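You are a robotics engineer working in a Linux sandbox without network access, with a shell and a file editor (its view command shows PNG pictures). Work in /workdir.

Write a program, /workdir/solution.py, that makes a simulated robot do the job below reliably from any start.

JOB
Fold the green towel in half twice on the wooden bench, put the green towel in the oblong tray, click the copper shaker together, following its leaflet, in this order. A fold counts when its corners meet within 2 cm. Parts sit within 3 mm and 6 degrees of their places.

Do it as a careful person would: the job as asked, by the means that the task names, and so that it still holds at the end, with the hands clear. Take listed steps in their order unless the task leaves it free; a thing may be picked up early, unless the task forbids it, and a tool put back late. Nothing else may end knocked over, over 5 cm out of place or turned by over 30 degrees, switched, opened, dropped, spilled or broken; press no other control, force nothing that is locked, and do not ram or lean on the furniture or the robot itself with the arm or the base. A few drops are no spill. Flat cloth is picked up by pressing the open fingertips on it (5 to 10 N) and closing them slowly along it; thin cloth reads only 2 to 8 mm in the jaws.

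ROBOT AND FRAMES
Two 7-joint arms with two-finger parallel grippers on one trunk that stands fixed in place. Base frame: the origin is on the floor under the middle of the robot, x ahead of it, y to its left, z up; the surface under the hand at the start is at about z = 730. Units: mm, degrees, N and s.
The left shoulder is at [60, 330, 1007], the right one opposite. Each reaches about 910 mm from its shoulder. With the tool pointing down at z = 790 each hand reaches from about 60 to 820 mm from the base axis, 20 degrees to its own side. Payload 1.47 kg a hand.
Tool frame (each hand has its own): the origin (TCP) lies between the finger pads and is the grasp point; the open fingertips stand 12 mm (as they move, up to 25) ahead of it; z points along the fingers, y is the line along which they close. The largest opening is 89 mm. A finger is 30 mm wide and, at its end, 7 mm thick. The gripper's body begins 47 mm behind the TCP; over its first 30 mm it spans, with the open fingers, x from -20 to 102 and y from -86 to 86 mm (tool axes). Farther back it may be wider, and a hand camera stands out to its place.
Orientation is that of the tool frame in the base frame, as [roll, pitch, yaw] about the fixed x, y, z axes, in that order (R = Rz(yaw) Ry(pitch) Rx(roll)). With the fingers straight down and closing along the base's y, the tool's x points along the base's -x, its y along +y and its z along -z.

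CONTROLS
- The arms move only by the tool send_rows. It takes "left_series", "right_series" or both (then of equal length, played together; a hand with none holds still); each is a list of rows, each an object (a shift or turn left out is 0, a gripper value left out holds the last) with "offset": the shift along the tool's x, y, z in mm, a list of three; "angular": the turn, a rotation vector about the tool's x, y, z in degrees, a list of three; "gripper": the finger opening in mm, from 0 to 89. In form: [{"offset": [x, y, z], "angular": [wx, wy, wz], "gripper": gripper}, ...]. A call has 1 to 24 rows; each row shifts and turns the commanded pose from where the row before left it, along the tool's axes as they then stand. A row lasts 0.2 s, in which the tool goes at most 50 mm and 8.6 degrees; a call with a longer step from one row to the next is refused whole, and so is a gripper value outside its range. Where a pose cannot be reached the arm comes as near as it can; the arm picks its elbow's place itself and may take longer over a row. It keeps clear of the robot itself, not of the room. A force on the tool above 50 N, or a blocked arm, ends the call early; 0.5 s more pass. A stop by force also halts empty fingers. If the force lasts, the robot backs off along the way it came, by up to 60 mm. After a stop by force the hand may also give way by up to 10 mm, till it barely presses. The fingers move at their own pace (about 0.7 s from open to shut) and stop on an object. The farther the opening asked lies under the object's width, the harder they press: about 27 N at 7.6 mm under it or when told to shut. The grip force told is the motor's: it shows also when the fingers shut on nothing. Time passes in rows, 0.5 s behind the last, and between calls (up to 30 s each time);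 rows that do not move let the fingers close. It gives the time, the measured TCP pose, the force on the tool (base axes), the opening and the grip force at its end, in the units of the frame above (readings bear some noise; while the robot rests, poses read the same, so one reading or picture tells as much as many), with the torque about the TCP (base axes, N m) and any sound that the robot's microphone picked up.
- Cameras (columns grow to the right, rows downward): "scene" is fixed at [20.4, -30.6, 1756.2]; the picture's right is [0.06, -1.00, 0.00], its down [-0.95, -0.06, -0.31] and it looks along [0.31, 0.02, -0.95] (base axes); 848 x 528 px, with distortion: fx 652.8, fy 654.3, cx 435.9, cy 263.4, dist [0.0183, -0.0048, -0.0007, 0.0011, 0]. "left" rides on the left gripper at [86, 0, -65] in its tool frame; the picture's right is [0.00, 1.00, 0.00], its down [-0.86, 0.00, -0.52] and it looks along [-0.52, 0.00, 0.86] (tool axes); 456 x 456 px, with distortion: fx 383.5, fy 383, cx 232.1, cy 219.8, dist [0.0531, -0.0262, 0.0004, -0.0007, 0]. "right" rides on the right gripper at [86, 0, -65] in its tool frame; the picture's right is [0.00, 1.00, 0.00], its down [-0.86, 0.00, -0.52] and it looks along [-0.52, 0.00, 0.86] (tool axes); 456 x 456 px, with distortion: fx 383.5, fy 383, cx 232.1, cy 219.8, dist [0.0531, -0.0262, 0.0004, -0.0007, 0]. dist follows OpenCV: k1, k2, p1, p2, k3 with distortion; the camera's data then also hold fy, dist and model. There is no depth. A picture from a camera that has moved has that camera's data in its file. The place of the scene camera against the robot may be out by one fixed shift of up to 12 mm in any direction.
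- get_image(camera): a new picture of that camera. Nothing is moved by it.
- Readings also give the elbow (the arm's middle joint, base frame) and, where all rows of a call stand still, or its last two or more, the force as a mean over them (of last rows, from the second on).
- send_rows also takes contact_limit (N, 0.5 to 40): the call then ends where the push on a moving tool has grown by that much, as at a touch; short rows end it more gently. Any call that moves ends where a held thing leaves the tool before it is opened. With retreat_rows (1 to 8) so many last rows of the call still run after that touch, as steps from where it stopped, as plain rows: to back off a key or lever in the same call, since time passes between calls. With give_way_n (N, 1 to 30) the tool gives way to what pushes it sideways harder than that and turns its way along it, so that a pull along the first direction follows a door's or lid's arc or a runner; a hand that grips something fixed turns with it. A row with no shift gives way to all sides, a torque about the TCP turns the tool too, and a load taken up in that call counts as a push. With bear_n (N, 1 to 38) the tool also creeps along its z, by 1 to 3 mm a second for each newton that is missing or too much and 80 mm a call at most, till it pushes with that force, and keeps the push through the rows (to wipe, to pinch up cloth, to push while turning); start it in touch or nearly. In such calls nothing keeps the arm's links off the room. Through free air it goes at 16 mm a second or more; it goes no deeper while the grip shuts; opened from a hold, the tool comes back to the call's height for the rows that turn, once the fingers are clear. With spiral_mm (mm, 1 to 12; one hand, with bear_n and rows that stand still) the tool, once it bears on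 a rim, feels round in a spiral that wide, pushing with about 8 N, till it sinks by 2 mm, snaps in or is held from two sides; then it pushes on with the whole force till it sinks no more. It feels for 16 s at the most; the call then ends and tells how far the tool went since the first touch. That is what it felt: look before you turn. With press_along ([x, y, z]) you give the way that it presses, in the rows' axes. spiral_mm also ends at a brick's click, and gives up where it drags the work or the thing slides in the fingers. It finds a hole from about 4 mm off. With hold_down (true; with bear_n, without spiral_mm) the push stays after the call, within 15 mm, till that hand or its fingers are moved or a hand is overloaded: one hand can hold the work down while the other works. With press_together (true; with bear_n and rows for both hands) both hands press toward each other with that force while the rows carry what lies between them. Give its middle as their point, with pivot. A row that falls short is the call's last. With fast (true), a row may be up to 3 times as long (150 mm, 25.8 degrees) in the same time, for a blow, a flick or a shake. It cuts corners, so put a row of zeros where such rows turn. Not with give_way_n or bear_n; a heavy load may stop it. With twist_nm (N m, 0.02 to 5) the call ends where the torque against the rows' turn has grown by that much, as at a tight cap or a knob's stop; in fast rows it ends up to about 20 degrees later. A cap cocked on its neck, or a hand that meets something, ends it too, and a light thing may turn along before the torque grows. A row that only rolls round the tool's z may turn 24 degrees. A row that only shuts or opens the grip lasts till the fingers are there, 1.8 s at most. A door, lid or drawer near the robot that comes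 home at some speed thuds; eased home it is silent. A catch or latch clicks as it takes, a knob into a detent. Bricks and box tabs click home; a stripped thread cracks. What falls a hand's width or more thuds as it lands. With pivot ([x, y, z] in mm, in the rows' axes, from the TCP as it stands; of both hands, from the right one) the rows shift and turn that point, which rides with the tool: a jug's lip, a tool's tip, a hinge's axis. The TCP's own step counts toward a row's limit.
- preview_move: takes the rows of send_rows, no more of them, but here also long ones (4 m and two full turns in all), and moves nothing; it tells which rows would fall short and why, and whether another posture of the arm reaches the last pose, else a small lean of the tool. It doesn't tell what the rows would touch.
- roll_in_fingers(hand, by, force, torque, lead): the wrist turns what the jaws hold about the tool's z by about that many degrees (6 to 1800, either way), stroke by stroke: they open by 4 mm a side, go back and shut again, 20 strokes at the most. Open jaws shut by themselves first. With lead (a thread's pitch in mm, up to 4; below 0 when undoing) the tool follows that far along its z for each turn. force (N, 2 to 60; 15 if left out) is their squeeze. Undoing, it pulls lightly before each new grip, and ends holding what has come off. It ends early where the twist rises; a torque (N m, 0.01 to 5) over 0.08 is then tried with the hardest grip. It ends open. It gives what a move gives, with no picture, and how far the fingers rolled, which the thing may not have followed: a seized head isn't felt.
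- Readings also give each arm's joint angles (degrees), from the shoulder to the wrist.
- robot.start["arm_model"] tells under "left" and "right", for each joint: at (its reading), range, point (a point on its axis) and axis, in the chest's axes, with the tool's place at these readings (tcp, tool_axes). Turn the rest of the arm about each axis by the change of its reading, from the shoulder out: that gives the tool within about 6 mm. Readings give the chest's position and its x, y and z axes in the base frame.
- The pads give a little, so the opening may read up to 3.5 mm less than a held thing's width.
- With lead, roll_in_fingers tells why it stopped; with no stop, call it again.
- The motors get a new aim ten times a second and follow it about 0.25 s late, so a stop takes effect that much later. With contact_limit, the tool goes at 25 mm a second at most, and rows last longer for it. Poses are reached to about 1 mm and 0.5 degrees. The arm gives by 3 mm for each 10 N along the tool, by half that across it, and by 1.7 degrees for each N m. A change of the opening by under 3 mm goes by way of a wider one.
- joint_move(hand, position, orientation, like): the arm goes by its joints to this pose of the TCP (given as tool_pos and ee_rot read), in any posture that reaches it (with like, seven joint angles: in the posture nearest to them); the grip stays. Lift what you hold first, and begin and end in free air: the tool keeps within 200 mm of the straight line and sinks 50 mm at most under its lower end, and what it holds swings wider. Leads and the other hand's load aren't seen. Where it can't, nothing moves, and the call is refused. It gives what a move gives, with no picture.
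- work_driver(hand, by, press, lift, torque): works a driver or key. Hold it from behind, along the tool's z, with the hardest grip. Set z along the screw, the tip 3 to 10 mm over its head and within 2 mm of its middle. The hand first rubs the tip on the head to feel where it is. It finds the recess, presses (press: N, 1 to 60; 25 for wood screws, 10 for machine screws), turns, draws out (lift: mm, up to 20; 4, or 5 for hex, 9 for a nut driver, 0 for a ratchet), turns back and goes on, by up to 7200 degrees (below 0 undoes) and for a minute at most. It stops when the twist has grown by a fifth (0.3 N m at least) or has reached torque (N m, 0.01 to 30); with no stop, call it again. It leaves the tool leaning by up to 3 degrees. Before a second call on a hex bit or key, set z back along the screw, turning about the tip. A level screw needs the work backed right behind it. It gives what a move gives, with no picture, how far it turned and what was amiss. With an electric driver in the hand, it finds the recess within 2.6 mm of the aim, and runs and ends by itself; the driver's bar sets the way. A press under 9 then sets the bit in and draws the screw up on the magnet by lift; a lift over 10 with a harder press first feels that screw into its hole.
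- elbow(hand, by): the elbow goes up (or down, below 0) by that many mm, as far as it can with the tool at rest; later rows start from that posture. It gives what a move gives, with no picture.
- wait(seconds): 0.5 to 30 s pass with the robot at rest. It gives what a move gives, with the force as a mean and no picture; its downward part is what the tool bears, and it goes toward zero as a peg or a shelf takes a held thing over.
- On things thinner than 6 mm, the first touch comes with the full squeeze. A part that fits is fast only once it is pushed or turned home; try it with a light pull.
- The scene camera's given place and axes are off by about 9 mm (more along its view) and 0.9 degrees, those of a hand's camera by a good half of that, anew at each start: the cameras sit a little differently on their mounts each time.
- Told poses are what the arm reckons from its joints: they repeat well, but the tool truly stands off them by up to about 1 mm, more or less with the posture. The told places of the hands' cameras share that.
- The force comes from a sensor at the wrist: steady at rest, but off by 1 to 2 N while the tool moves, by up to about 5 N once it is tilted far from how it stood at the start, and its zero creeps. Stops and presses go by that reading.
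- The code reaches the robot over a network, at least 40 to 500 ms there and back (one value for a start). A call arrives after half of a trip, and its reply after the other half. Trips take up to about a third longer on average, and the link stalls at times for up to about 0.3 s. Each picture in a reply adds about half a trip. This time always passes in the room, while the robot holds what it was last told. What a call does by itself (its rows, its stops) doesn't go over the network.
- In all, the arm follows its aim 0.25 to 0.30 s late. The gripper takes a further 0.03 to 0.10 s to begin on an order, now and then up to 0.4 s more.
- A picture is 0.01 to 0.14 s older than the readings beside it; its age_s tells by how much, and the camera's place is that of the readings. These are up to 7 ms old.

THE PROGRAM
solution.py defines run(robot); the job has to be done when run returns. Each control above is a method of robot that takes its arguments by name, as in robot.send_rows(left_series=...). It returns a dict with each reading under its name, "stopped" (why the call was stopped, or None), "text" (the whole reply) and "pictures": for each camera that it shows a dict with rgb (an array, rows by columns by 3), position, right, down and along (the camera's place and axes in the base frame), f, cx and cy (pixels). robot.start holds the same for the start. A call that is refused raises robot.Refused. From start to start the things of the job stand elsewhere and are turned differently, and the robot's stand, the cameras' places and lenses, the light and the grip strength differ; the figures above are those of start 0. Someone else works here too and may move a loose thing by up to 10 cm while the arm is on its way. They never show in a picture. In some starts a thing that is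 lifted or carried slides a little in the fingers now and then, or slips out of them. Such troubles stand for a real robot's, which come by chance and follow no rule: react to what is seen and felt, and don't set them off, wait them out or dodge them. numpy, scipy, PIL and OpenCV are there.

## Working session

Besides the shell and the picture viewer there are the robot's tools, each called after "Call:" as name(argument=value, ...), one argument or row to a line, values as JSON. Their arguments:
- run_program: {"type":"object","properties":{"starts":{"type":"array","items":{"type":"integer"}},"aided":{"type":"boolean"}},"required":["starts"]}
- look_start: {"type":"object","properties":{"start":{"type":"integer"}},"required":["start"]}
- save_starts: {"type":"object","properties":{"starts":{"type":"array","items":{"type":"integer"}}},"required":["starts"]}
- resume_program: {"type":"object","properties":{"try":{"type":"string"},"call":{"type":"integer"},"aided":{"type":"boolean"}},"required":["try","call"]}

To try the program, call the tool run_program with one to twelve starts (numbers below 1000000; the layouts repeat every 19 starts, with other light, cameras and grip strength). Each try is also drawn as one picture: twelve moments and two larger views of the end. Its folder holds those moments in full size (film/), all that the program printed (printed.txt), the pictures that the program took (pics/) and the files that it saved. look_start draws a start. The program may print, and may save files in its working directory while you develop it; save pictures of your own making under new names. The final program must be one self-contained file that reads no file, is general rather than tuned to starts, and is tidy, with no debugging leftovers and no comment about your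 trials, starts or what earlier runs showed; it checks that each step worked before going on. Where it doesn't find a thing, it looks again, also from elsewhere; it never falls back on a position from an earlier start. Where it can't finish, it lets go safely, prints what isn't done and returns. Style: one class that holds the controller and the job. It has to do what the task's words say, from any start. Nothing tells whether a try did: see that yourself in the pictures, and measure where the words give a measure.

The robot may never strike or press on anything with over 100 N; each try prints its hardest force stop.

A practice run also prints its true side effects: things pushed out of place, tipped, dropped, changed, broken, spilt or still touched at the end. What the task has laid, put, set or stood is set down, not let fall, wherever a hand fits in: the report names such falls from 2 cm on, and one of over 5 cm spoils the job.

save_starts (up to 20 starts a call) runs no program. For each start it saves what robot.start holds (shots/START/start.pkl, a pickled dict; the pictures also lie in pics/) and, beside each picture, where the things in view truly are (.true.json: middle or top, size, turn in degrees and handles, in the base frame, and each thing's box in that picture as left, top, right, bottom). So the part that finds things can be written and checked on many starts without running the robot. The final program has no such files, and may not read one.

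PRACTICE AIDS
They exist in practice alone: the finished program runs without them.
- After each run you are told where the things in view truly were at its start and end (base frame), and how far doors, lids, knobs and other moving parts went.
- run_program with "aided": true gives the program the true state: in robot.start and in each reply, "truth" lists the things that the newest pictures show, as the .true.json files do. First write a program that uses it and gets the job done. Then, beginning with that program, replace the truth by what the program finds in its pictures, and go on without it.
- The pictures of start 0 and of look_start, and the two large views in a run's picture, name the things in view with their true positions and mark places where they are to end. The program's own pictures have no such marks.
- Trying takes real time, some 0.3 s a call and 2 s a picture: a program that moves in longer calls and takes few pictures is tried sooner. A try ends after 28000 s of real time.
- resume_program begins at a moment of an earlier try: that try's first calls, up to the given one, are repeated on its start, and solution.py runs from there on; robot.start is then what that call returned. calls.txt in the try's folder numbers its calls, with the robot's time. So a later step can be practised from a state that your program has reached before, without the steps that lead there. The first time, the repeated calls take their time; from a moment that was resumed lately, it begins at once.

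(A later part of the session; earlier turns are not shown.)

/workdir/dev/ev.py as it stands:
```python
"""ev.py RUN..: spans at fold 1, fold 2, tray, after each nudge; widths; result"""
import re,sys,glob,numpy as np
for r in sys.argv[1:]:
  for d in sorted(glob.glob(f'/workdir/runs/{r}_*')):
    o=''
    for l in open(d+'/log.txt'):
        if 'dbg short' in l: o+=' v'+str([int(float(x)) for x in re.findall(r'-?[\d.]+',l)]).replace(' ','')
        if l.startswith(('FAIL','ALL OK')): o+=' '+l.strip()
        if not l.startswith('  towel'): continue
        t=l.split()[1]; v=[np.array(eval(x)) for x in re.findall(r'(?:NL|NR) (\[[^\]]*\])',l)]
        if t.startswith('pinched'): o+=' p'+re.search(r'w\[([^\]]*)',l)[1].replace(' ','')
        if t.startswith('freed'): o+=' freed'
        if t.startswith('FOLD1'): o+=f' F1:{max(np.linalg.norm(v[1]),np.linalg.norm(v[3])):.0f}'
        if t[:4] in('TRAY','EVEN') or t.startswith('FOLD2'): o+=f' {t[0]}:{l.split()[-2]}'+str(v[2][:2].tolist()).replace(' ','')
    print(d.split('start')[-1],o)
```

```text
truly, at the start (base frame, mm): green towel middle [605.0, -71.0, 731.0], its own corners [[763.0, 144.0, 731.0], [462.0, 147.0, 731.0], [454.0, -276.0, 731.0], [754.0, -279.0, 732.0]], 100% lying open; wooden bench top [699.0, -351.0, 730.0], turned 90.0 degrees; shaker boot middle [582.0, -407.0, 739.0], turned -4.0 degrees; shaker tin middle [494.0, -433.0, 774.0], turned 82.0 degrees; strainer middle [498.0, -350.0, 737.0], turned -172.0 degrees; shaker dome middle [674.0, -408.0, 751.0], turned 83.0 degrees; shaker cap middle [574.0, -480.0, 739.0], turned -71.0 degrees; blue box right front ear middle [463.0, -604.0, 731.0], turned to -0.0 degrees (shut 90.0, open 0.0); blue box inner wall middle [578.0, -551.0, 731.0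], turned to 0.0 degrees (shut 90.0, open 0.0); blue box wall top middle [578.0, -578.0, 731.0], turned to -0.0 degrees (shut 90.0, open 0.0); blue box front wall middle [578.0, -605.0, 731.0], turned to -0.0 degrees (shut 90.0, open 0.0); blue box right side middle [463.0, -716.0, 731.0], turned to 0.0 degrees (shut 90.0, open 0.0); oblong tray middle [581.0, 280.0, 740.0], turned -90.0 degrees; blue box middle [578.0, -716.0, 731.0], turned -180.0 degrees; blue box left front ear middle [694.0, -604.0, 731.0], turned to -0.0 degrees (shut 90.0, open 0.0); brandy middle [762.0, -529.0, 739.0], turned -90.0 degrees
truly, at the end (base frame, mm): green towel middle [588.0, 284.0, 741.0], its own corners [[491.0, 213.0, 736.0], [489.0, 214.0, 735.0], [482.0, 225.0, 742.0], [484.0, 225.0, 738.0]], 25% lying open; wooden bench top [699.0, -351.0, 730.0], turned 90.0 degrees; tray top [584.0, 278.0, 734.0], turned -90.0 degrees; shaker boot middle [582.0, -407.0, 739.0], turned -4.0 degrees; shaker tin middle [494.0, -433.0, 774.0], turned 82.0 degrees; strainer middle [498.0, -350.0, 737.0], turned -172.0 degrees; shaker dome middle [674.0, -408.0, 751.0], turned 83.0 degrees; shaker cap middle [574.0, -480.0, 739.0], turned -71.0 degrees; blue box right front ear middle [463.0, -604.0, 731.0], turned to -0.0 degrees (shut 90.0, open 0.0); ring handle middle [555.0, 480.0, 760.0], turned 90.0 degrees; cover ring middle [555.0, 555.0, 736.0], turned 90.0 degrees; blue box inner wall middle [578.0, -551.0, 731.0], turned to 0.0 degrees (shut 90.0, open 0.0); foot collar middle [555.0, 630.0, 745.0], turned 90.0 degrees; blue box right side middle [463.0, -716.0, 731.0], turned to 0.0 degrees (shut 90.0, open 0.0); blue box wall top middle [578.0, -578.0, 731.0], turned to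 -0.0 degrees (shut 90.0, open 0.0); blue box front wall middle [578.0, -605.0, 731.0], turned to -0.0 degrees (shut 90.0, open 0.0)
truly, parts that move: blue box right front ear turns from 90 (shut) to 0 (open) degrees: -0 at the start, -0 to -0 on the way, -0 at the end; blue box inner wall turns from 90 (shut) to 0 (open) degrees: 0 at the start, 0 to 0 on the way, 0 at the end; blue box wall top turns from 90 (shut) to 0 (open) degrees: -0 at the start, -0 to -0 on the way, -0 at the end; blue box front wall turns from 90 (shut) to 0 (open) degrees: -0 at the start, -0 to -0 on the way, -0 at the end; blue box right side turns from 90 (shut) to 0 (open) degrees: 0 at the start, 0 to 0 on the way, 0 at the end; blue box left front ear turns from 90 (shut) to 0 (open) degrees: -0 at the start, -0 to -0 on the way, -0 at the end

start 11: the program ran to its end; ended at 347 s after 167 calls; force stops 0; side effects: none; picture: runs/130_start11/film.png
truly, at the start (base frame, mm): green towel middle [455.0, 79.0, 731.0], its own corners [[613.0, 294.0, 731.0], [312.0, 297.0, 731.0], [304.0, -126.0, 731.0], [604.0, -129.0, 732.0]], 100% lying open; wooden bench top [549.0, -201.0, 730.0], turned 90.0 degrees; tray top [468.0, 415.0, 734.0], turned -89.0 degrees; shaker boot middle [399.0, -235.0, 739.0], turned 20.0 degrees; shaker tin middle [576.0, -190.0, 774.0], turned -179.0 degrees; strainer middle [301.0, -185.0, 737.0], turned -153.0 degrees; shaker dome middle [519.0, -306.0, 751.0], turned 52.0 degrees; shaker cap middle [339.0, -308.0, 739.0], turned 168.0 degrees; shaker leaflet middle [750.0, -113.0, 863.0], turned -90.0 degrees; blue box inner wall middle [428.0, -401.0, 731.0], turned to 0.0 degrees (shut 90.0, open 0.0); blue box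 wall top middle [428.0, -428.0, 731.0], turned to -0.0 degrees (shut 90.0, open 0.0); blue box front wall middle [428.0, -455.0, 731.0], turned to -0.0 degrees (shut 90.0, open 0.0); blue box right front ear middle [313.0, -454.0, 731.0], turned to -0.0 degrees (shut 90.0, open 0.0); brandy middle [612.0, -380.0, 739.0], turned -90.0 degrees; blue box left front ear middle [544.0, -454.0, 731.0], turned to -0.0 degrees (shut 90.0, open 0.0); oblong tray middle [468.0, 415.0, 740.0], turned -89.0 degrees
truly, at the end (base frame, mm): green towel middle [467.0, 414.0, 738.0], its own corners [[362.0, 343.0, 737.0], [365.0, 346.0, 735.0], [370.0, 343.0, 745.0], [369.0, 339.0, 739.0]], 27% lying open; wooden bench top [549.0, -201.0, 730.0], turned 90.0 degrees; tray top [468.0, 412.0, 734.0], turned -89.0 degrees; shaker boot middle [399.0, -235.0, 739.0], turned 20.0 degrees; shaker tin middle [576.0, -190.0, 774.0], turned -179.0 degrees; strainer middle [301.0, -185.0, 737.0], turned -153.0 degrees; shaker dome middle [519.0, -306.0, 751.0], turned 52.0 degrees; shaker cap middle [339.0, -308.0, 739.0], turned 168.0 degrees; blue box right front ear middle [313.0, -454.0, 731.0], turned to -0.0 degrees (shut 90.0, open 0.0); blue box right side middle [313.0, -566.0, 731.0], turned to 0.0 degrees (shut 90.0, open 0.0); blue box front wall middle [428.0, -455.0, 731.0], turned to -0.0 degrees (shut 90.0, open 0.0); blue box wall top middle [428.0, -428.0, 731.0], turned to -0.0 degrees (shut 90.0, open 0.0); blue box inner wall middle [428.0, -401.0, 731.0], turned to 0.0 degrees (shut 90.0, open 0.0); ring handle middle [405.0, 630.0, 760.0], turned 90.0 degrees; blue box middle [428.0, -566.0, 731.0], turned -180.0 degrees; oblong tray middle [468.0, 412.0, 740.0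], turned -89.0 degrees
truly, parts that move: blue box inner wall turns from 90 (shut) to 0 (open) degrees: 0 at the start, 0 to 0 on the way, 0 at the end; blue box wall top turns from 90 (shut) to 0 (open) degrees: -0 at the start, -0 to -0 on the way, -0 at the end; blue box front wall turns from 90 (shut) to 0 (open) degrees: -0 at the start, -0 to -0 on the way, -0 at the end; blue box right front ear turns from 90 (shut) to 0 (open) degrees: -0 at the start, -0 to -0 on the way, -0 at the end; blue box left front ear turns from 90 (shut) to 0 (open) degrees: -0 at the start, -0 to -0 on the way, -0 at the end; blue box right side turns from 90 (shut) to 0 (open) degrees: 0 at the start, 0 to 0 on the way, 0 at the end; blue box right back ear turns from 90 (shut) to 0 (open) degrees: 0 at the start, 0 to 0 on the way, 0 at the end; blue box back wall turns from 90 (shut) to 0 (open) degrees: -0 at the start, -0 to -0 on the way, -0 at the end
```

```bash
cd /workdir/dev; python3 ev.py 130; python3 s6.py 130; grep -h "dbg turned" ../runs/130_*/log.txt | tr -s ' ' | sed 's/dbg turned//' | tr '\n' ';'
```

```text
1  p2.9,2.9 F1:11 p10.4 p6.1 F:21[7,7] p7.2 T:21[-6,-8] E:21[-7,-8] E:21[-8,6] v[-12,-8] E:20[-14,6] v[-5,-8] ALL OK
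102  p3.2,2.4 F1:9 p8.0 F:12[5,4] p8.0 T:9[-2,0] E:9[-3,-1] E:9[-1,3] v[-6,-8] ALL OK
107  p2.4,2.4 F1:11 p6.7 F:15[12,4] p4.0 T:28[-2,27] E:26[-2,25] E:26[25,1] v[-25,-7] E:18[6,7] v[-6,-12] ALL OK
11  p2.9,3.8 F1:15 p9.6 p10.9 p9.6 F:10[1,-3] p11.2 T:19[6,16] E:19[6,16] E:19[15,-5] v[-16,-1] E:12[5,-3] v[-5,-4] ALL OK
13  p5.2,2.8 F1:12 p8.5 F:10[6,7] p11.2 T:7[-1,-1] E:7[-1,-1] E:8[-2,1] v[-5,-1] ALL OK
142  p3.3,2.7 F1:12 p8.1 F:9[6,3] p6.3 T:9[-3,5] E:8[-3,4] E:7[3,3] v[-8,-4] E:7[-3,3] v[-3,-4] ALL OK
143  freed p2.8,3.2 F1:19 p8.4 F:20[-12,3] p12.0 T:20[15,7] E:20[16,7] E:19[7,-15] v[-9,-9] E:20[3,-16] v[-4,-9] ALL OK
164  p2.7,2.7 F1:9 p7.5 F:9[3,0] p7.1 T:12[2,9] E:11[2,8] E:11[7,-2] v[-11,-5] E:11[2,-1] v[-6,-4] ALL OK
166  p2.7,2.7 F1:11 p7.6 F:9[2,7] p7.1 T:16[3,15] E:16[3,15] E:16[14,-5] v[-14,0] E:10[8,-1] v[-9,-2] ALL OK
17  p3.4,2.7 F1:12 p10.6 p10.3 p7.6 F:13[8,8] p10.3 T:8[-4,-1] E:8[-4,-4] E:8[-4,4] v[-2,-7] ALL OK
29  freed p2.9,3.1 F1:19 p6.8 F:54[-10,-1] p5.5 T:51[13,6] E:52[13,7] E:52[7,-13] v[-6,-9] E:51[4,-12] v[-7,-8] ALL OK
8  p2.7,2.7 F1:10 p6.0 F:14[10,4] p8.3 T:13[-9,8] E:13[-8,5] E:13[4,8] v[-11,-9] E:16[-7,11] v[-4,-12] ALL OK
1   10.4/6.1 F1:0,2|-4,8 F2:-2,2|9,19|7,7 turn:-2,1|10,18|7,6 pat:-1,2|8,19|7,8 w6.1 span 21
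102 8.0 F1:-4,1|-2,7 F2:-5,2|3,7|5,4 turn:-5,1|3,7|5,3 pat:-4,1|1,5|3,1 w6.4 span 9
107 6.7 F1:0,0|1,9 F2:0,0|11,7|12,4 turn:0,-1|11,5|12,2 pat:-5,-16|5,-20|2,-25 w4.0 span 26
11  9.6/10.9/9.6 F1:-2,3|-7,11 F2:-2,3|-4,1|1,-3 turn:-2,3|-5,1|0,-4 pat:-3,2|-6,-7|-6,-16 w9.9 span 19
13  8.5 F1:2,2|-2,10 F2:2,3|2,8|6,7 turn:2,2|2,7|5,6 pat:1,3|0,6|1,1 w4.8 span 7
142 8.1 F1:1,-1|-1,10 F2:0,0|5,4|6,3 turn:0,0|6,3|7,2 pat:0,-1|4,3|3,-4 w5.1 span 8
143 8.4 F1:-16,0|5,5 F2:-20,0|-9,8|-12,3 turn:-19,2|-8,8|-12,3 pat:-20,-2|-11,2|-16,-7 w8.0 span 20
164 7.5 F1:-4,0|-4,7 F2:-3,1|1,6|3,0 turn:-4,1|1,4|2,-2 pat:-5,-4|-1,0|-2,-8 w5.4 span 11
166 7.6 F1:-1,2|-3,9 F2:-2,3|0,7|2,7 turn:-2,2|-2,6|1,5 pat:0,-1|-1,-5|-3,-15 w4.8 span 16
17  10.6/10.3/7.6 F1:1,2|-2,10 F2:0,2|6,8|8,8 turn:1,2|7,7|9,7 pat:-1,3|4,6|4,4 w9.1 span 8
29  6.8 F1:-15,-2|-7,10 F2:-16,1|34,-19|-10,-1 turn:-15,2|33,-22|-11,-1 pat:-15,-3|34,-19|-13,-7 w5.2 span 52
8   6.0 F1:1,-2|6,6 F2:-1,-1|11,6|10,4 turn:-1,-1|11,4|10,3 pat:-1,-4|10,3|8,-5 w7.1 span 13
F1    [[-3.1, 0.6], [-1.7, 8.5]] sd [[5.9, 1.6], [3.9, 1.8]]
F2    [[-4.1, 1.3], [5.8, 5.2], [3.2, 3.6]] sd [[6.5, 1.3], [10.2, 8.3], [7.0, 3.3]]
turn  [[-3.9, 1.2], [5.8, 4.0], [2.9, 2.5]] sd [[6.2, 1.2], [10.1, 8.8], [7.3, 3.3]]
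lift  [[-3.8, 1.2], [5.7, 4.1], [1.5, 0.4]] sd [[6.2, 1.4], [10.5, 8.1], [6.9, 4.2]]
drag  [[-4.6, -1.4], [4.2, -0.2], [-0.8, -5.7]] sd [[6.1, 5.1], [10.5, 10.4], [7.0, 8.6]]
pat   [[-4.5, -1.7], [3.9, -0.6], [-1.0, -6.1]] sd [[6.2, 5.0], [10.6, 10.5], [7.2, 8.9]]
  [0. 2.] 0.0;  [-2. 0.] 0.0;  [0. 0.] 0.0;  [ 0. -2.] 0.0;  [ 2. -4.] 1.5;  [-4. 0.] 1.5;  [0. 0.] 0.0;  [ 0. -4.] 0.0;  [ 2. -2.] 0.0;  [ 0. -2.] 0.0;  [2. 0.] 0.0;  [ 2. -2.] 0.0;  [0. 4.] -1.5;  [ 0. -2.] -1.5;  [-2. 6.] -1.5;  [-6. 0.] 0.0;  [ 2. -2.] 0.0;  [2. 0.] 0.0;  [0. 2.] 0.0;  [ 0. -2.] 0.0;  [2. 2.] 0.0;  [-2. 0.] 0.0;  [ 2. -2.] 0.0;  [ 2. -2.] 0.0;
```

```bash
cd /workdir/dev; cat d_towel.py
```

```text
    # ------------------------------------------------------------ finding the towel and the tray

    def find_towel(self):
        """The towel's rough middle, from the scene camera or else from a hand's."""
        towel = see_towel(self.look("scene"), (550, 0), span=1400, scale=3.0)
        for hand in HANDS:
            if towel is None:
                spot = self.shoulder[hand] + [450.0, -SIDE[hand] * 130.0]
                towel = see_towel(make_view(self.view_from_above(hand, spot, 490)), spot, span=900, scale=2.0)
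                self.park(hand)
        if towel is None:
            raise RuntimeError("the towel is not seen")
        return towel.middle

    def calibrate(self, hand, middle):
        """Find how the hand camera sits on its mount, from three views of the flat towel."""
        out = self.azimuth(hand, middle)
        for turn in (110, 90, 125):
            pictures = [self.view_from_above(hand, middle, 360, out + way * turn, 20.0) for way in (-1, 1)]
            mount = fit_mount([self.view_from_above(hand, middle - [60.0, 0.0], 490, 0.0, 5.0)] + pictures, middle)
            if mount is not None:
                self.mount[hand] = mount
                return
        raise RuntimeError(f"the {hand} camera's views of the towel do not agree")

    def survey_towel(self, hand, middle, layers):
        """Measure the whole towel from above, aiming so far short of it that the fingers hide no corner."""
        height, short = {1: (490.0, 83.0), 2: (490.0, 40.0), 4: (340.0, 27.0)}[layers]
        for _ in range(4):
            view = make_view(self.view_from_above(hand, middle - [short, 0.0], height), self.mount[hand])
            towel = see_towel(view, middle, BENCH_Z + layers * LAYER)
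            if towel and towel.whole and towel.middle[0] > middle[0] - 15 * layers:
                return towel
            middle, height = towel.middle if towel else self.find_towel(), min(height + 80, 520.0)
        raise RuntimeError("the towel is not seen whole")

    def find_tray(self, around):
        for shift in ((-30, 0), (60, 120), (60, -120), (-100, 250)):
            spot = np.asarray(around) + shift
            self.tray = see_tray(make_view(self.view_from_above("left", spot, 450), self.mount["left"]), spot)
            if self.tray:
                self.note_tray(self.tray)
                return self.tray
        raise RuntimeError("the tray is not seen")

    def sight_corner(self, camera, guess, way):
        """The towel's corner that points along `way`, as that camera now sees it close to `guess`."""
        towel = see_towel(self.look(camera), guess, span=200)
        close = towel.outline[np.linalg.norm((towel.outline - guess) * [1, 3], axis=1) < 50] if towel else []
        return close[np.argmax(close @ way)] if len(close) else guess

    def stayed_behind(self, spots):
        """Whether the scene camera still sees cloth at these spots. From low on the left the lifted end hides them."""
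        view = self.look("scene")
        hidden = view.position[1] - spots[0][1] > 0.7 * (view.position[2] - BENCH_Z)
        towel = None if hidden else see_towel(view, np.mean(spots, axis=0), span=240)
        DBG("rest", 999 if towel is None else cKDTree(towel.outline).query(spots)[0])
        return towel is not None and cKDTree(towel.outline).query(spots)[0].min() < 25

    # ------------------------------------------------------------ handling cloth

    def touch(self, poses, opening, force, floor=BENCH_Z):
        """Lower the fingertips onto the cloth at these poses and bear on it."""
        low = floor + tips(opening) + 9
        ready = self.move({hand: [(pose(p, low + above, p[3], p[4:]), opening) for above in (50, 12, 0)]
                           for hand, p in poses.items()}, step=35)
        return ready and self.move({hand: [(self.where(hand), opening)] * 9 for hand in poses}, bear_n=force)

    def pinch(self, edges, depth, force, tilt, floor=BENCH_Z):
        """Gather `depth` of cloth from an edge into the jaws: one finger pins it, the other sweeps it in.

        `edges` gives for each hand the point on the edge, the way out from the towel and the heading.
        """
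        opening = depth + 6.0
        back = depth - opening / 2 - tips(opening) * np.sin(np.radians(tilt))
        poses = {hand: pose(point - outward * back, 0, heading, lean(bearing(-outward), tilt))
                 for hand, (point, outward, heading) in edges.items()}
        if not self.touch(poses, opening, force, floor):
            return False
        widths = np.append(np.linspace(opening, 0, int(opening / 5) + 3)[1:], [0, 0])
        self.move({hand: [(shifted(self.where(hand), edges[hand][1] * (w - opening) / 2,
                                   0.8 * (tips(max(w, 19)) - tips(opening))), w)
                          for w in widths] for hand in edges}, bear_n=force)
        self.note(f"pinched w{[self.width(hand) for hand in edges]}")
        return all(self.width(hand) > 1.0 for hand in edges)

    def peel(self, starts, ends, height, low, parts):
        """Peel the held edge back and carry it along these parts of an arch that ends `low` above the bench."""
        return self.move({hand: [(pose(start[:2] + (ends[hand] - start[:2]) * part,
                                       BENCH_Z + 6 + tips(0) + height * np.sin(np.pi * part) + (low - 6) * part,
                                       start[3]), 0.0) for part in parts] for hand, start in starts.items()}, step=25)

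    def lay(self, ends, onward, low):
        """Lower the held edge to `low` at `ends` and let go, the trailing finger standing still."""
        down = {hand: pose(end, low + tips(0), self.where(hand)[3]) for hand, end in ends.items()}
        self.move({hand: [(p, 0.0)] for hand, p in down.items()}, step=8)
        self.note("down")
        self.move({hand: [(shifted(p, onward * opening / 2, up), opening)
                          for opening, up in ((11, 0), (22, 0), (33, 0), (44, 0), (44, 15), (44, 60))]
                   for hand, p in down.items()}, step=15)
        self.note("opened")

    def spread(self, strokes, length, floor=BENCH_Z):
        """Smooth `length` of cloth out: one finger pins it, the other strokes lightly away from that one.

        `strokes` gives for each hand the stroke's end, its way and the heading.
        """
        tilt, force = 3.0, 6.0
        poses = {hand: pose(end - onward * length, 0, heading, lean(bearing(onward), tilt))
                 for hand, (end, onward, heading) in strokes.items()}
        if self.touch(poses, 4.0, force, floor):
            widths = np.append(np.linspace(4, length, int(length / 5))[1:], [length] * 2)
            self.move({hand: [(shifted(self.where(hand), strokes[hand][1] * (w - 4) / 2,
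                                       tips(w) - tips(4) + np.radians(tilt) * (w - 4) / 2), w)
                              for w in widths] for hand in strokes}, bear_n=force)
        self.rise(strokes, 80)

    def slide(self, ways, turn=0.0, opening=70.0, force=5.0, floor=BENCH_Z):
        """Press the open fingers on the towel, slide it and then turn it; `ways` gives each hand's start and shift."""
        starts = {hand: start for hand, (start, _) in ways.items()}
        self.rise(starts, 140)
        if (all([self.swing(hand, pose(p, BENCH_Z + 180, p[3])) for hand, p in starts.items()])
                and self.touch(starts, opening, force, floor + 5)):
            for turned in sorted({0.0, turn}, key=abs):
                self.move({hand: [(pose(p[:2] + shift, self.where(hand)[2], p[3] + turned), None)]
                           for hand, (p, shift) in ways.items()}, step=10, turn=7.6, bear_n=force)
        self.rise(starts)
        self.note(f"slid {[np.round(w[1]).tolist() for w in ways.values()]}".replace("[","(").replace("]",")"))

    def shift_corners(self, towel, end, left, right):
        """Bear on the wide towel close to its far (end 1) or near (-1) corners and shift these as given."""
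        self.slide({hand: (pose(corner(towel, end, side) - 70 * (end * towel.ahead + side * towel.left), 0,
                                bearing(-side * towel.left)), shift)
                    for hand, side, shift in (("right", -1, right), ("left", 1, left))})

    # ------------------------------------------------------------ the towel's steps

    def draw_near(self, towel, bench_edge):
        """Slide the flat towel, if need be, so that its far edge is in reach and it is clear of leaflet and tray."""
        too_far = max(distance(corner(towel, 1, side) - 55 * side * towel.left, self.shoulder[hand]) - REACH
                      for hand, side in SIDE.items())
        too_close = 50 - cKDTree(towel.outline).query(self.leaflet)[0].min(initial=1000.0)
        pull = max(min(max(too_far, too_close), towel.outline[:, 0].min() - bench_edge - 15), 0.0)
        gap = off_tray(self.tray, towel.outline).min()
        shift = -pull * towel.ahead - (17 - gap if gap < 8 else 0.0) * self.tray.left
        DBG("pull", too_far, too_close, gap, shift)
        if np.linalg.norm(shift) < 9:
            return towel
        self.shift_corners(towel, -1, shift, shift)
        self.park("left")
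        return self.survey_towel("right", towel.middle + shift, 1)

    def pull_tray_off(self, towel, caught):
        """Hold the towel down close to where it is caught, pull the tray off it by the rim and set the tray back."""
        tray, heading = self.tray, bearing(self.tray.ahead)
        spots = [caught - inset * tray.left for inset in range(60, 380, 10)]
        spot = next((spot for spot in spots if distance(spot, self.shoulder["right"]) < REACH - 35), spots[-1])
        along = np.clip((caught - tray.middle) @ tray.ahead, -98.0, 98.0)
        rim = pose(tray.middle + along * tray.ahead + (TRAY_SIZE[1] / 2 - 2) * tray.left,
                   TRAY_FLOOR_Z + 4 + tips(19), heading)
        self.swing("right", pose(spot, BENCH_Z + 180, heading))
        self.swing("left", shifted(rim, z=150))
        if (self.move({"left": [(shifted(rim, z=up), 44.0) for up in (60, 20, 0)] + [(rim, 0.0)] * 3}, step=25)
                and self.touch({"right": pose(spot, 0, heading)}, 0.0, 10.0)):
            self.move({"right": [(self.where("right"), None)] * 8}, bear_n=36, hold_down=True)
            hardest = 0.0
            for gone in range(8, 73, 4):
                moved = self.move({"left": [(shifted(rim, gone * tray.left), 0.0)]})
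                pull = -tray.left @ self.state["left_force"][:2]
                hardest = max(hardest, pull)
                self.note(f"tug {gone} {pull:.1f} {self.state['right_force']}")
                if not moved or pull < hardest / 4 - 2 or pull > 40:
                    break
            self.move({"left": [(shifted(rim, min(gone, 22) * tray.left), 0.0)]}, step=8)
        self.grip(["left"], 44.0)
        self.rise(HANDS)

    def free_towel(self, towel):
        """Make sure that the towel's edge has not stayed caught at the tray; gives the towel as it then lies."""
        for _ in range(3):
            gaps = off_tray(self.tray, towel.outline)
            DBG("free", gaps.min())
            if gaps.min() > 6:
                return towel
            self.pull_tray_off(towel, towel.outline[np.argmin(gaps)])
            self.note("freed")
            self.park("right")
            self.find_tray(self.tray.middle)
            self.park("left")
            towel = self.survey_towel("right", towel.middle, 1)
        raise RuntimeError("the towel does not come free of the tray")

    def flatten(self, towel):
        """Draw the far corners apart if the edge between them lies in wrinkles; gives the towel as it then lies."""
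        for _ in range(2):
            slack = towel.sides[2] - distance(corner(towel, 1, 1), corner(towel, 1, -1))
            DBG("slack", slack)
            if slack > 10:
                self.shift_corners(towel, 1, np.zeros(2), -slack * towel.left)
                self.park("left")
                towel = self.survey_towel("right", towel.middle, 1)
        return towel

    def first_fold(self, towel, creased):
        """Bring the far edge onto the near one with both hands; gives the folded towel.

        A creased towel is held closer to its corners, which would else follow the crease.
        """
        depth, usual = 38.0, 28 if creased else 55
        for inset, thinnest, thickest in ((usual, 2.0, 6.0), (usual - 7, 2.0, 6.0), (usual + 7, 1.0, 9.0)):
            edges = {hand: (edge_point(towel, corner(towel, 1, side) - side * inset * towel.left, towel.ahead),
                            towel.ahead, bearing(-side * towel.left)) for hand, side in (("right", -1), ("left", 1))}
            for hand, (point, _, heading) in edges.items():
                self.swing(hand, pose(point - 70 * towel.ahead, BENCH_Z + 250, heading))
            if self.pinch(edges, depth, 7.0, 0.0) and all(thinnest < self.width(hand) < thickest for hand in HANDS):
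                break
            self.lay({hand: self.where(hand) for hand in HANDS}, towel.ahead, BENCH_Z + 8)
            self.rise(HANDS)
            self.park("left")
            towel = self.survey_towel("right", towel.middle, 1)
        else:
            raise RuntimeError("the towel's far edge does not come into the jaws")

        near = {hand: corner(towel, -1, side) for hand, side in SIDE.items()}
        holds = {hand: (3 - side * inset) * towel.left
                 + ((corner(towel, 1, side) - edges[hand][0]) @ towel.ahead + depth + 0.5 * (1 - side)) * towel.ahead
                 for hand, side in SIDE.items()}
        self.peel({hand: self.where(hand) for hand in HANDS},
                  {hand: near[hand] + holds[hand] + 10 * towel.ahead for hand in HANDS}, 60, 50, ARCH)
        self.note("over")
        near = {hand: self.sight_corner(hand, near[hand], side * towel.left - towel.ahead)
                for hand, side in SIDE.items()}
        self.lay({hand: near[hand] + holds[hand] for hand in HANDS}, -towel.ahead, BENCH_Z + 16)
        self.spread({hand: (near[hand] - 40 * side * towel.left + 2 * towel.ahead, -towel.ahead, edges[hand][2])
                     for hand, side in SIDE.items()}, 80)
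        self.note("FOLD1")
        self.rise(HANDS)
        self.park("right")
        strip = self.survey_towel("left", towel.middle - towel.sides[0] / 4 * towel.ahead, 2)
        DBG("sides", towel.sides, strip.sides)
        if np.abs(strip.sides * [2, 2, 1] - towel.sides).max() > FOLD_SLACK:
            raise RuntimeError("the corners of the first fold do not meet")
        return strip

    def make_room(self, towel, bench_edge):
        """Slide the once folded towel, if need be, so that it is on the bench with room for a hand at both ends."""
        hold = pose(corner(towel, -1, -1) + 66 * towel.ahead + 17 * towel.left, BENCH_Z + tips(46),
                    bearing(towel.ahead))
        points, outline = self.obstacles(PARTS[0]), cKDTree(towel.outline)

        def merit(shift):
            gaps = [10, room(shifted(hold, shift), 48, points)]
            gaps += [outline.query(self.places[part.name] - shift)[0] - part.size / 2 + 4
                     for part in PARTS if part.name in self.places]
            from_tray = off_tray(self.tray, towel.outline + shift).min()
            from_edge = towel.outline[:, 0].min() + shift[0] - bench_edge
            return 3 * min(gaps) + min(4 * from_tray, from_tray, 16) + min(from_edge, 3) - np.linalg.norm(shift) / 5

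        best = max((np.array([x, y], float) for x in range(0, 91, 10) for y in range(-30, 51, 5)), key=merit)
        DBG("room", best, merit(best), merit(np.zeros(2)))
        if merit(best) < merit(np.zeros(2)) + 4:
            return towel
        self.park("left")
        self.shift_corners(towel, -1, best, best)
        self.park("right")
        return self.survey_towel("left", towel.middle + best, 2)

    def second_fold(self, towel):
        """Bring the right end onto the left one; gives the folded towel."""
        hand = min(HANDS, key=lambda h: distance(corner(towel, -1, -SIDE[h]), self.shoulder[h]))
        if hand == "right":
            self.park("left")
            towel = self.survey_towel(hand, towel.middle, 2)
        sides = towel.sides
        for depth, lane, tilt, thickest in END_PINCHES:
            right, heading = -towel.left, bearing(towel.ahead)
            near, free = corner(towel, -1, 1), corner(towel, -1, -1)
            point = edge_point(towel, free + lane * towel.ahead, right)
            self.swing(hand, pose(point - 20 * right, BENCH_Z + 200, heading))
            held = self.pinch({hand: (point, right, heading)}, depth, 8.0, tilt) and 2.8 < self.width(hand) < thickest
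            # A thick pleat unrolls short.
            from_fold = distance(self.where(hand), edge_point(towel, self.where(hand)[:2], towel.ahead))
            end = edge_point(towel, near + 22 * towel.ahead, towel.left) + (depth - 5 - self.width(hand) / 2) * right
            end = edge_point(towel, end, towel.ahead) - (from_fold + 0.6 * self.width(hand) - 5) * towel.ahead
            arch = ({hand: self.where(hand)}, {hand: end + 20 * right}, 95, 40)
            if held:
                tip = self.sight_corner("scene", free, right - towel.ahead)
                self.peel(*arch, ARCH[:4])
                self.note("lifted")
                if not self.stayed_behind([tip, tip + 60 * towel.ahead]):
                    break
            self.lay(arch[0], right, BENCH_Z + 10)
            towel = self.survey_towel(hand, towel.middle, 2)
        else:
            raise RuntimeError("the two layers of the towel's end do not come into the jaws")

        self.peel(*arch, ARCH[4:])
        self.lay({hand: end}, towel.left, BENCH_Z + 16)
        for along in (lane, 25, 125):
            self.spread({hand: (near + along * towel.ahead + 6 * right, towel.left, heading)}, 84, BENCH_Z + 5)
        self.note("FOLD2")
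        self.park("right")
        folded = self.survey_towel("left", towel.middle + sides[2] / 4 * towel.left, 4)
        DBG("sides", sides * [1, 1, 0.5], folded.sides)
        if np.abs(folded.sides * [1, 1, 2] - sides).max() > FOLD_SLACK:
            raise RuntimeError("the corners of the second fold do not meet")
        return folded

    def turn_towel(self, towel, place):
        """Slide the folded towel to `place` and turn its closed fold toward the tray; gives the towel."""
        for lengthwise in (True, False):
            turn = 90 + bearing(self.tray.ahead) - bearing(towel.ahead)
            out = self.azimuth("left", (place + towel.middle) / 2)
            self.slide({"left": (pose(towel.middle, 0, out - turn / 2), place - towel.middle)}, turn)
            towel = self.survey_towel("left", place, 4)
            if (towel.sides[0] > towel.sides[2]) != lengthwise:
                raise RuntimeError("the towel does not turn toward the tray")
        return towel

    def turn_tray(self, pivot, middle, heading):
        """Slide the tray by its rim to `pivot`, turn it there to `heading` and leave it at `middle`."""
        def rim(at, angle):
            return pose(at + (TRAY_SIZE[1] / 2 - 2) * direction(angle - 90), TRAY_FLOOR_Z + 5 + tips(19), angle)

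        tray = self.find_tray(self.tray.middle)
        for _ in range(3):
            start = rim(tray.middle, bearing(tray.ahead))
            way = [rim(pivot, angle) for angle in np.linspace(start[3], heading, 20)] + [rim(middle, heading)]
            self.swing("left", shifted(start, z=150))
            if self.move({"left": [(shifted(start, z=up), 20.0) for up in (60, 20, 0)] + [(start, 0.0)] * 3}, step=25):
                self.move({"left": [(p, 0.0) for p in way]}, step=12)
            self.grip(["left"], 16.0)
            tray = self.find_tray(middle)
            DBG("turned", tray.middle - middle, bearing(tray.ahead) - heading)
            if distance(tray.middle, middle) < 15 and abs(bearing(tray.ahead) - heading) < 7:
                return
        raise RuntimeError("the tray does not turn")

    def draw_in(self, towel):
        """Draw the towel in over the rim by a deep pinch of its closed fold, and pat that down."""
        for depth in (self.V.get("D", 56),) * 3:
            tray, point = self.tray, edge_point(towel, towel.middle, towel.left)
            length = (point - edge_point(towel, point, -towel.left)) @ towel.left
            floor = TRAY_FLOOR_Z if off_tray(tray, point) < 0 else BENCH_Z
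            self.swing("left", pose(point - 40 * towel.left, BENCH_Z + 170, bearing(towel.ahead)))
            held = self.pinch({"left": (point, towel.left, bearing(towel.ahead))}, depth, 11.0, 2.0, floor)
            lifted = pose(self.where("left"), BENCH_Z + self.V.get("h", 48) + tips(0), bearing(-tray.left))
            held = held and self.move({"left": [(lifted, 0.0)]}, step=10)
            self.note(f"lifted w{self.width('left')}")
            if held and self.width("left") > 3.8:
                end = tray.middle + (length / 2 - depth + 12) * tray.ahead
                self.move({"left": [(pose(end - short * tray.ahead, lifted[2], lifted[3]), 0.0) for short in (240, 20)]},
                          step=10)
                self.note(f"dragged w{self.width('left')}")
                self.lay({"left": end}, tray.ahead, TRAY_FLOOR_Z + 17)
                self.note("TRAY")
                hump = pose(end + (0.55 * depth - 8) * tray.ahead, 0, bearing(tray.ahead))
                self.slide({"left": (hump, np.zeros(2))}, opening=35.0, force=6.0, floor=TRAY_FLOOR_Z + 3)
                self.note("EVENpat")
            else:
                end = lifted[:2] + 10 * tray.ahead
                self.lay({"left": end}, tray.ahead, floor + 17)
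                self.note("TRAY")
            towel = self.survey_towel("left", end - 60 * tray.ahead, 4)
            tray = self.find_tray(tray.middle)
            DBG("inside", off_tray(tray, towel.outline).max(), towel.sides, towel.middle - tray.middle)
            if off_tray(tray, towel.outline).max() < 12:
                return
        raise RuntimeError("the towel does not lie inside the tray")

    def lay_in_tray(self, towel, flat):
        """Bring the towel into the tray with its closed fold ahead, so that the rim cannot part its layers.

        The tray is turned to meet it, in line with the middle of the `flat` towel, and set back. Gives the towel.
        """
        home = self.find_tray(self.tray.middle)
        place = home.middle - 360 * home.left
        place[0] = flat.middle[0] - 10
        pivot = place + 295 * home.left
        towel = self.turn_towel(towel, place)
        self.turn_tray(pivot, pivot, bearing(home.left))
        self.draw_in(towel)
        self.turn_tray(pivot, home.middle, bearing(home.ahead))
        self.note("EVENback")
        return self.survey_towel("left", home.middle, 4)

    def even_up(self, towel, flat):
        """Stroke the upper layers back over the lower ones, if the rim has held those back, till the corners meet."""
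        for allowed in (self.V.get("ev", 17.0), 18.0, 20.0, np.inf):
            top, way = see_top_corner(towel, flat, TRAY_FLOOR_Z + 5 * LAYER)
            short = -way @ towel.ahead
            DBG("short", way)
            if np.linalg.norm(way) < allowed or short < 7:
                break
            start = pose(top + 50 * towel.ahead + 45 * towel.left, 0, bearing(towel.left))
            self.slide({"left": (start, -short * towel.ahead)}, opening=10.0, force=8.0, floor=TRAY_FLOOR_Z)
            self.note("EVEN")
            towel = self.survey_towel("left", towel.middle, 4)
        if np.linalg.norm(way) > FOLD_SLACK:
            raise RuntimeError("the towel's corners no longer meet")
```

```bash
cd /workdir/dev; cat a_geom.py; cat mkfinal.py; cat bd.sh; cat s6.py; cat f_main.py g_run.py
```

```text
"""Fold the towel twice, lay it in the tray and click the shaker together.

Lengths are in mm and angles in degrees, in the robot's base frame. A pose is the vector
[x, y, z, heading, tilt x, tilt y]: the heading is the way the hand camera stands out, and the
tilt is a rotation vector that leans the fingers away from straight down.
"""
from collections import namedtuple
from types import SimpleNamespace

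import cv2
import numpy as np
from scipy.optimize import least_squares
from scipy.spatial import cKDTree
from scipy.spatial.transform import Rotation

HANDS = ("left", "right")
SIDE = {"left": 1, "right": -1}
OTHER = {"left": "right", "right": "left"}
BENCH_Z = 730.0
LAYER = 1.5
CLOTH_Z = BENCH_Z + LAYER
REACH = 718.0
OPEN = 89.0
CLEAR = 185.0
CAMERA_PLACE = np.array([86.0, 0.0, -65.0])
CAMERA_SLANT = 31.2
HAND_BOXES = [[(-22, -86, -120), (22, 86, -42)], [(0, -32, -110), (104, 32, -47)], [(-46, -46, -300), (46, 46, -80)]]
RAISE = 72.0
MOUNT_SPREAD = np.array([5.0, 5.0, 8.0, 0.5, 0.5, 0.5])
FOLD_SLACK = 26.0
ARCH = np.linspace(0.0, 1.0, 16)
# The pinches tried in turn on the end of the once folded towel: depth, lane, tilt, greatest thickness in the jaws.
END_PINCHES = ((41, 66, 0.5, 9.3), (43, 72, 0.5, 9.3), (40, 60, 0.5, 14), (47, 66, 2.0, 14))
# The pinches tried in turn on the long fold of the twice folded towel: depth, lane.
FOLD_PINCHES = ((75, -5), (72, -9), (75, 0), (64, -8))
TRAY_SIZE = np.array([268.0, 203.0])
TRAY_CORNER = 14.0
TRAY_FLOOR_Z = BENCH_Z + 4.0
TRAY_RIM_Z = BENCH_Z + 20.0

# The shaker's parts in the leaflet's order. rings: radius and height of the circles that make the outline;
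# lip: those of its sharpest edge, across which the colour `mix` rises outward; seat: the foot's height in
# the finished shaker; hold: how far above the foot the fingertips end; rests: the tilts at which it can lie
# with another outline than upright; marked: whether its top has dark marks, if only they tell it from its foot.
Part = namedtuple("Part", "name colour size rings lip mix seat hold snaps rests marked", defaults=(False, (), None))
PARTS = (
    Part("boot", "black", 58, rings=[(29, 0), (29, 18)], lip=[(29, 0), (29, 18)], mix=(1, 1, 1),
         seat=0.0, hold=4.0),
    Part("tin", "copper", 58, rings=[(22.5, 0), (29, 88)], lip=[(27.5, 88)], mix=(1, 0, 0),
         seat=4.0, hold=60.0, rests=(86, 180)),
    Part("strainer", "pale", 58, rings=[(25, 0), (29, 13.5)], lip=[(29, 13)], mix=(1, 0, -1),
         seat=80.0, hold=7.0, marked=True),
    Part("dome", "copper", 63, rings=[(31.5, 0), (31, 12), (25, 25), (14, 43)], lip=[(11.5, 43)], mix=(1, 0, -1),
         seat=81.5, hold=2.5, snaps=True, rests=(118, 180)),
    Part("cap", "copper", 34, rings=[(17, 0), (16.5, 19)], lip=[(17, 0), (16.5, 18)], mix=(0, 1, 1),
         seat=113.0, hold=5.0, snaps=True, rests=(91,), marked=False),
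)


# ---------------------------------------------------------------- geometry

def wrap(angle, period=360.0):
    return (angle + period / 2) % period - period / 2


def bearing(v):
    return float(np.degrees(np.arctan2(v[1], v[0])))


def direction(angle):
    return np.array([np.cos(np.radians(angle)), np.sin(np.radians(angle))])


def across(v):
    return np.array([-v[1], v[0]])


def unit(v):
    return np.asarray(v, float) / np.linalg.norm(v)


def distance(a, b):
    return float(np.hypot(a[0] - b[0], a[1] - b[1]))


def pose(xy, z, heading, tilt=(0.0, 0.0)):
    return np.array([xy[0], xy[1], z, heading, tilt[0], tilt[1]], float)


def shifted(p, xy=(0.0, 0.0), z=0.0):
    return p + np.array([xy[0], xy[1], z, 0.0, 0.0, 0.0])


def lean(toward, angle):
    """The tilt that points the fingers by `angle` toward the bearing `toward`."""
    return -across(direction(toward)) * angle


def axes(p):
    upright = Rotation.from_euler("xz", [180.0, p[3]], degrees=True)
    return (Rotation.from_rotvec([p[4], p[5], 0.0], degrees=True) * upright).as_matrix()


def tips(opening):
    """How far the fingertips stand ahead of the TCP; they swing forward as the jaws shut."""
    return float(np.sqrt(55.0 ** 2 - (opening / 2 - 9.5) ** 2) - 30.0)


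def view_pose(target, height, heading, slant=0.0):
    """The pose from which the hand camera, `height` above the bench, looks at `target`."""
    p = pose((0, 0), 0, heading, lean(heading, CAMERA_SLANT - slant))
    camera = np.append(target[:2] + direction(heading) * height * np.tan(np.radians(slant)), BENCH_Z + height)
    p[:3] = camera - axes(p) @ CAMERA_PLACE
    return p


def circle(count):
    return direction(np.arange(count) * 360.0 / count).T


def room(p, opening, points):
    """The least distance of these points from the hand at this pose; below 0 inside it."""
    boxes = np.array([[(-15, -opening / 2 - 14, -40), (15, opening / 2 + 14, tips(opening))]] + HAND_BOXES)
    local = ((points - p[:3]) @ axes(p))[:, None]
    return float(np.maximum(boxes[:, 0] - local, local - boxes[:, 1]).max(-1).min(initial=1000.0))
import re
s=''.join(open(f).read() for f in 'a_geom.py b_vision.py b3_corner.py b2_parts.py c_ctrl.py d_towel.py e_shaker.py f_main.py g_run.py'.split())
s=s.replace(' + self.bias(part)','').replace('if self.V.get("shaker", 1): ','')
s=''.join(l for l in s.splitlines(True) if not re.match(r'\s*(DBG\(|self\.note\(|self\.note_tray\(|self\.pt\(|way = self\.drop\()',l))
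s=re.sub(r'\n{4,}','\n\n\n',s)
s=re.sub(r'\n+(# -{20}|class Job)',r'\n\n\n\1',s); s=re.sub(r'\n{3,}(    )',r'\n\n\1',s)
assert not re.search(r'DBG|self\.V\b|note|self\.pt|truth|bias',s)
open('/workdir/solution.py','w').write(s); compile(s,'s','exec')
for i,l in enumerate(s.split('\n'),1):
    if len(l)>120 or l!=l.rstrip(): print('LONG',i,len(l),l.strip()[:70])
print(s.count('\n'),'lines')
#!/bin/bash
cd /workdir/dev; (cat a_geom.py b_vision.py b2_parts.py b3_corner.py c_ctrl.py d_towel.py e_shaker.py f_main.py ids_gen.py armgen.py h_dev.py; echo "VAR=$2"; cat $1) > ../solution.py; python3 -m py_compile ../solution.py
python3 lint.py ../solution.py
"""s6.py RUN..: FL, FR, NR relative to NL in the fold-2 frame (x toward spine 1, y away from spine 2), by stage"""
import re,sys,glob,numpy as np
A={}
for r in sys.argv[1:]:
  for d in sorted(glob.glob(f'/workdir/runs/{r}_*')):
    S={}; on=False; w=''; pw=[]
    for l in open(d+'/log.txt'):
        if not l.startswith('  towel'): continue
        t=l.split()[1]; v=[np.array(eval(x))[:2] for x in re.findall(r'(?:NL|NR) (\[[^\]]*\])',l)]; o=np.array([v[1],v[2]+v[3],v[2]])
        if t.startswith('FOLD1'): S['F1']=np.array([v[1],v[3]])
        if t.startswith('pinched') and 'F1' in S and not on: pw.append(re.search(r'w\[([^\]]*)',l)[1])
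        if t.startswith('FOLD2'): S['F2']=o; on=True
        elif on:
            if t=='slid' and 'lift' not in S: S['turn']=-o
            if t=='lifted': S['lift']=-o; w+=l.split()[2]
            if t=='dragged': S['drag']=-o
            if t=='EVENpat': S['pat']=-o; w+=' span '+l.split()[-2]
    print(d.split('start')[-1].ljust(3),'/'.join(pw),' '.join(k+':'+'|'.join(f'{a},{b}' for a,b in v) for k,v in S.items() if k not in('lift','drag')),w)
    for k,v in S.items(): A.setdefault(k,[]).append(v)
for k,v in A.items(): print(k.ljust(5),np.mean(v,0).round(1).tolist(),'sd',np.std(v,0).round(1).tolist())

    # ------------------------------------------------------------ the job

    def do(self):
        self.rise(HANDS, 330)
        self.park("right")
        self.park("left")
        middle = self.find_towel()
        self.calibrate("left", middle)
        self.find_tray(middle + [0.0, 330.0])
        self.park("left")
        self.calibrate("right", middle)
        beside = middle - [0.0, 345.0]
        self.find_parts(PARTS[0], beside)
        towel = self.survey_towel("right", middle, 1)
        bench_edge = see_bench_edge(towel)
        towel = self.draw_near(towel, bench_edge)
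        freed = self.free_towel(towel)
        flat = self.flatten(freed)
        strip = self.first_fold(flat, creased=freed is not towel)
        towel = self.second_fold(self.make_room(strip, bench_edge))
        self.left_to_do.pop(0)
        self.even_up(self.lay_in_tray(towel, flat), flat)
        self.left_to_do.pop(0)
        if self.V.get("shaker", 1): self.build_shaker(beside, middle)
        self.left_to_do.pop(0)

    def stand_clear(self):
        """Let go of whatever is held, close above where it rests, and take both hands away."""
        for hand in HANDS:
            if self.state[hand + "_grasp_force"] > 2:
                here = self.where(hand)
                self.move({hand: [(pose(here, BENCH_Z + 8 + tips(self.width(hand)), here[3]), None)]},
                          step=5, contact_limit=4.0)
                self.grip([hand], min(self.width(hand) + 18, OPEN))
        for hand in HANDS:
            self.park(hand)


def run(robot):
    job = Job(robot)
    try:
        job.do()
    except (RuntimeError, robot.Refused) as trouble:
        print(f"Stopped, as {trouble}. Not done: {', '.join(job.left_to_do)}.")
    job.stand_clear()
```

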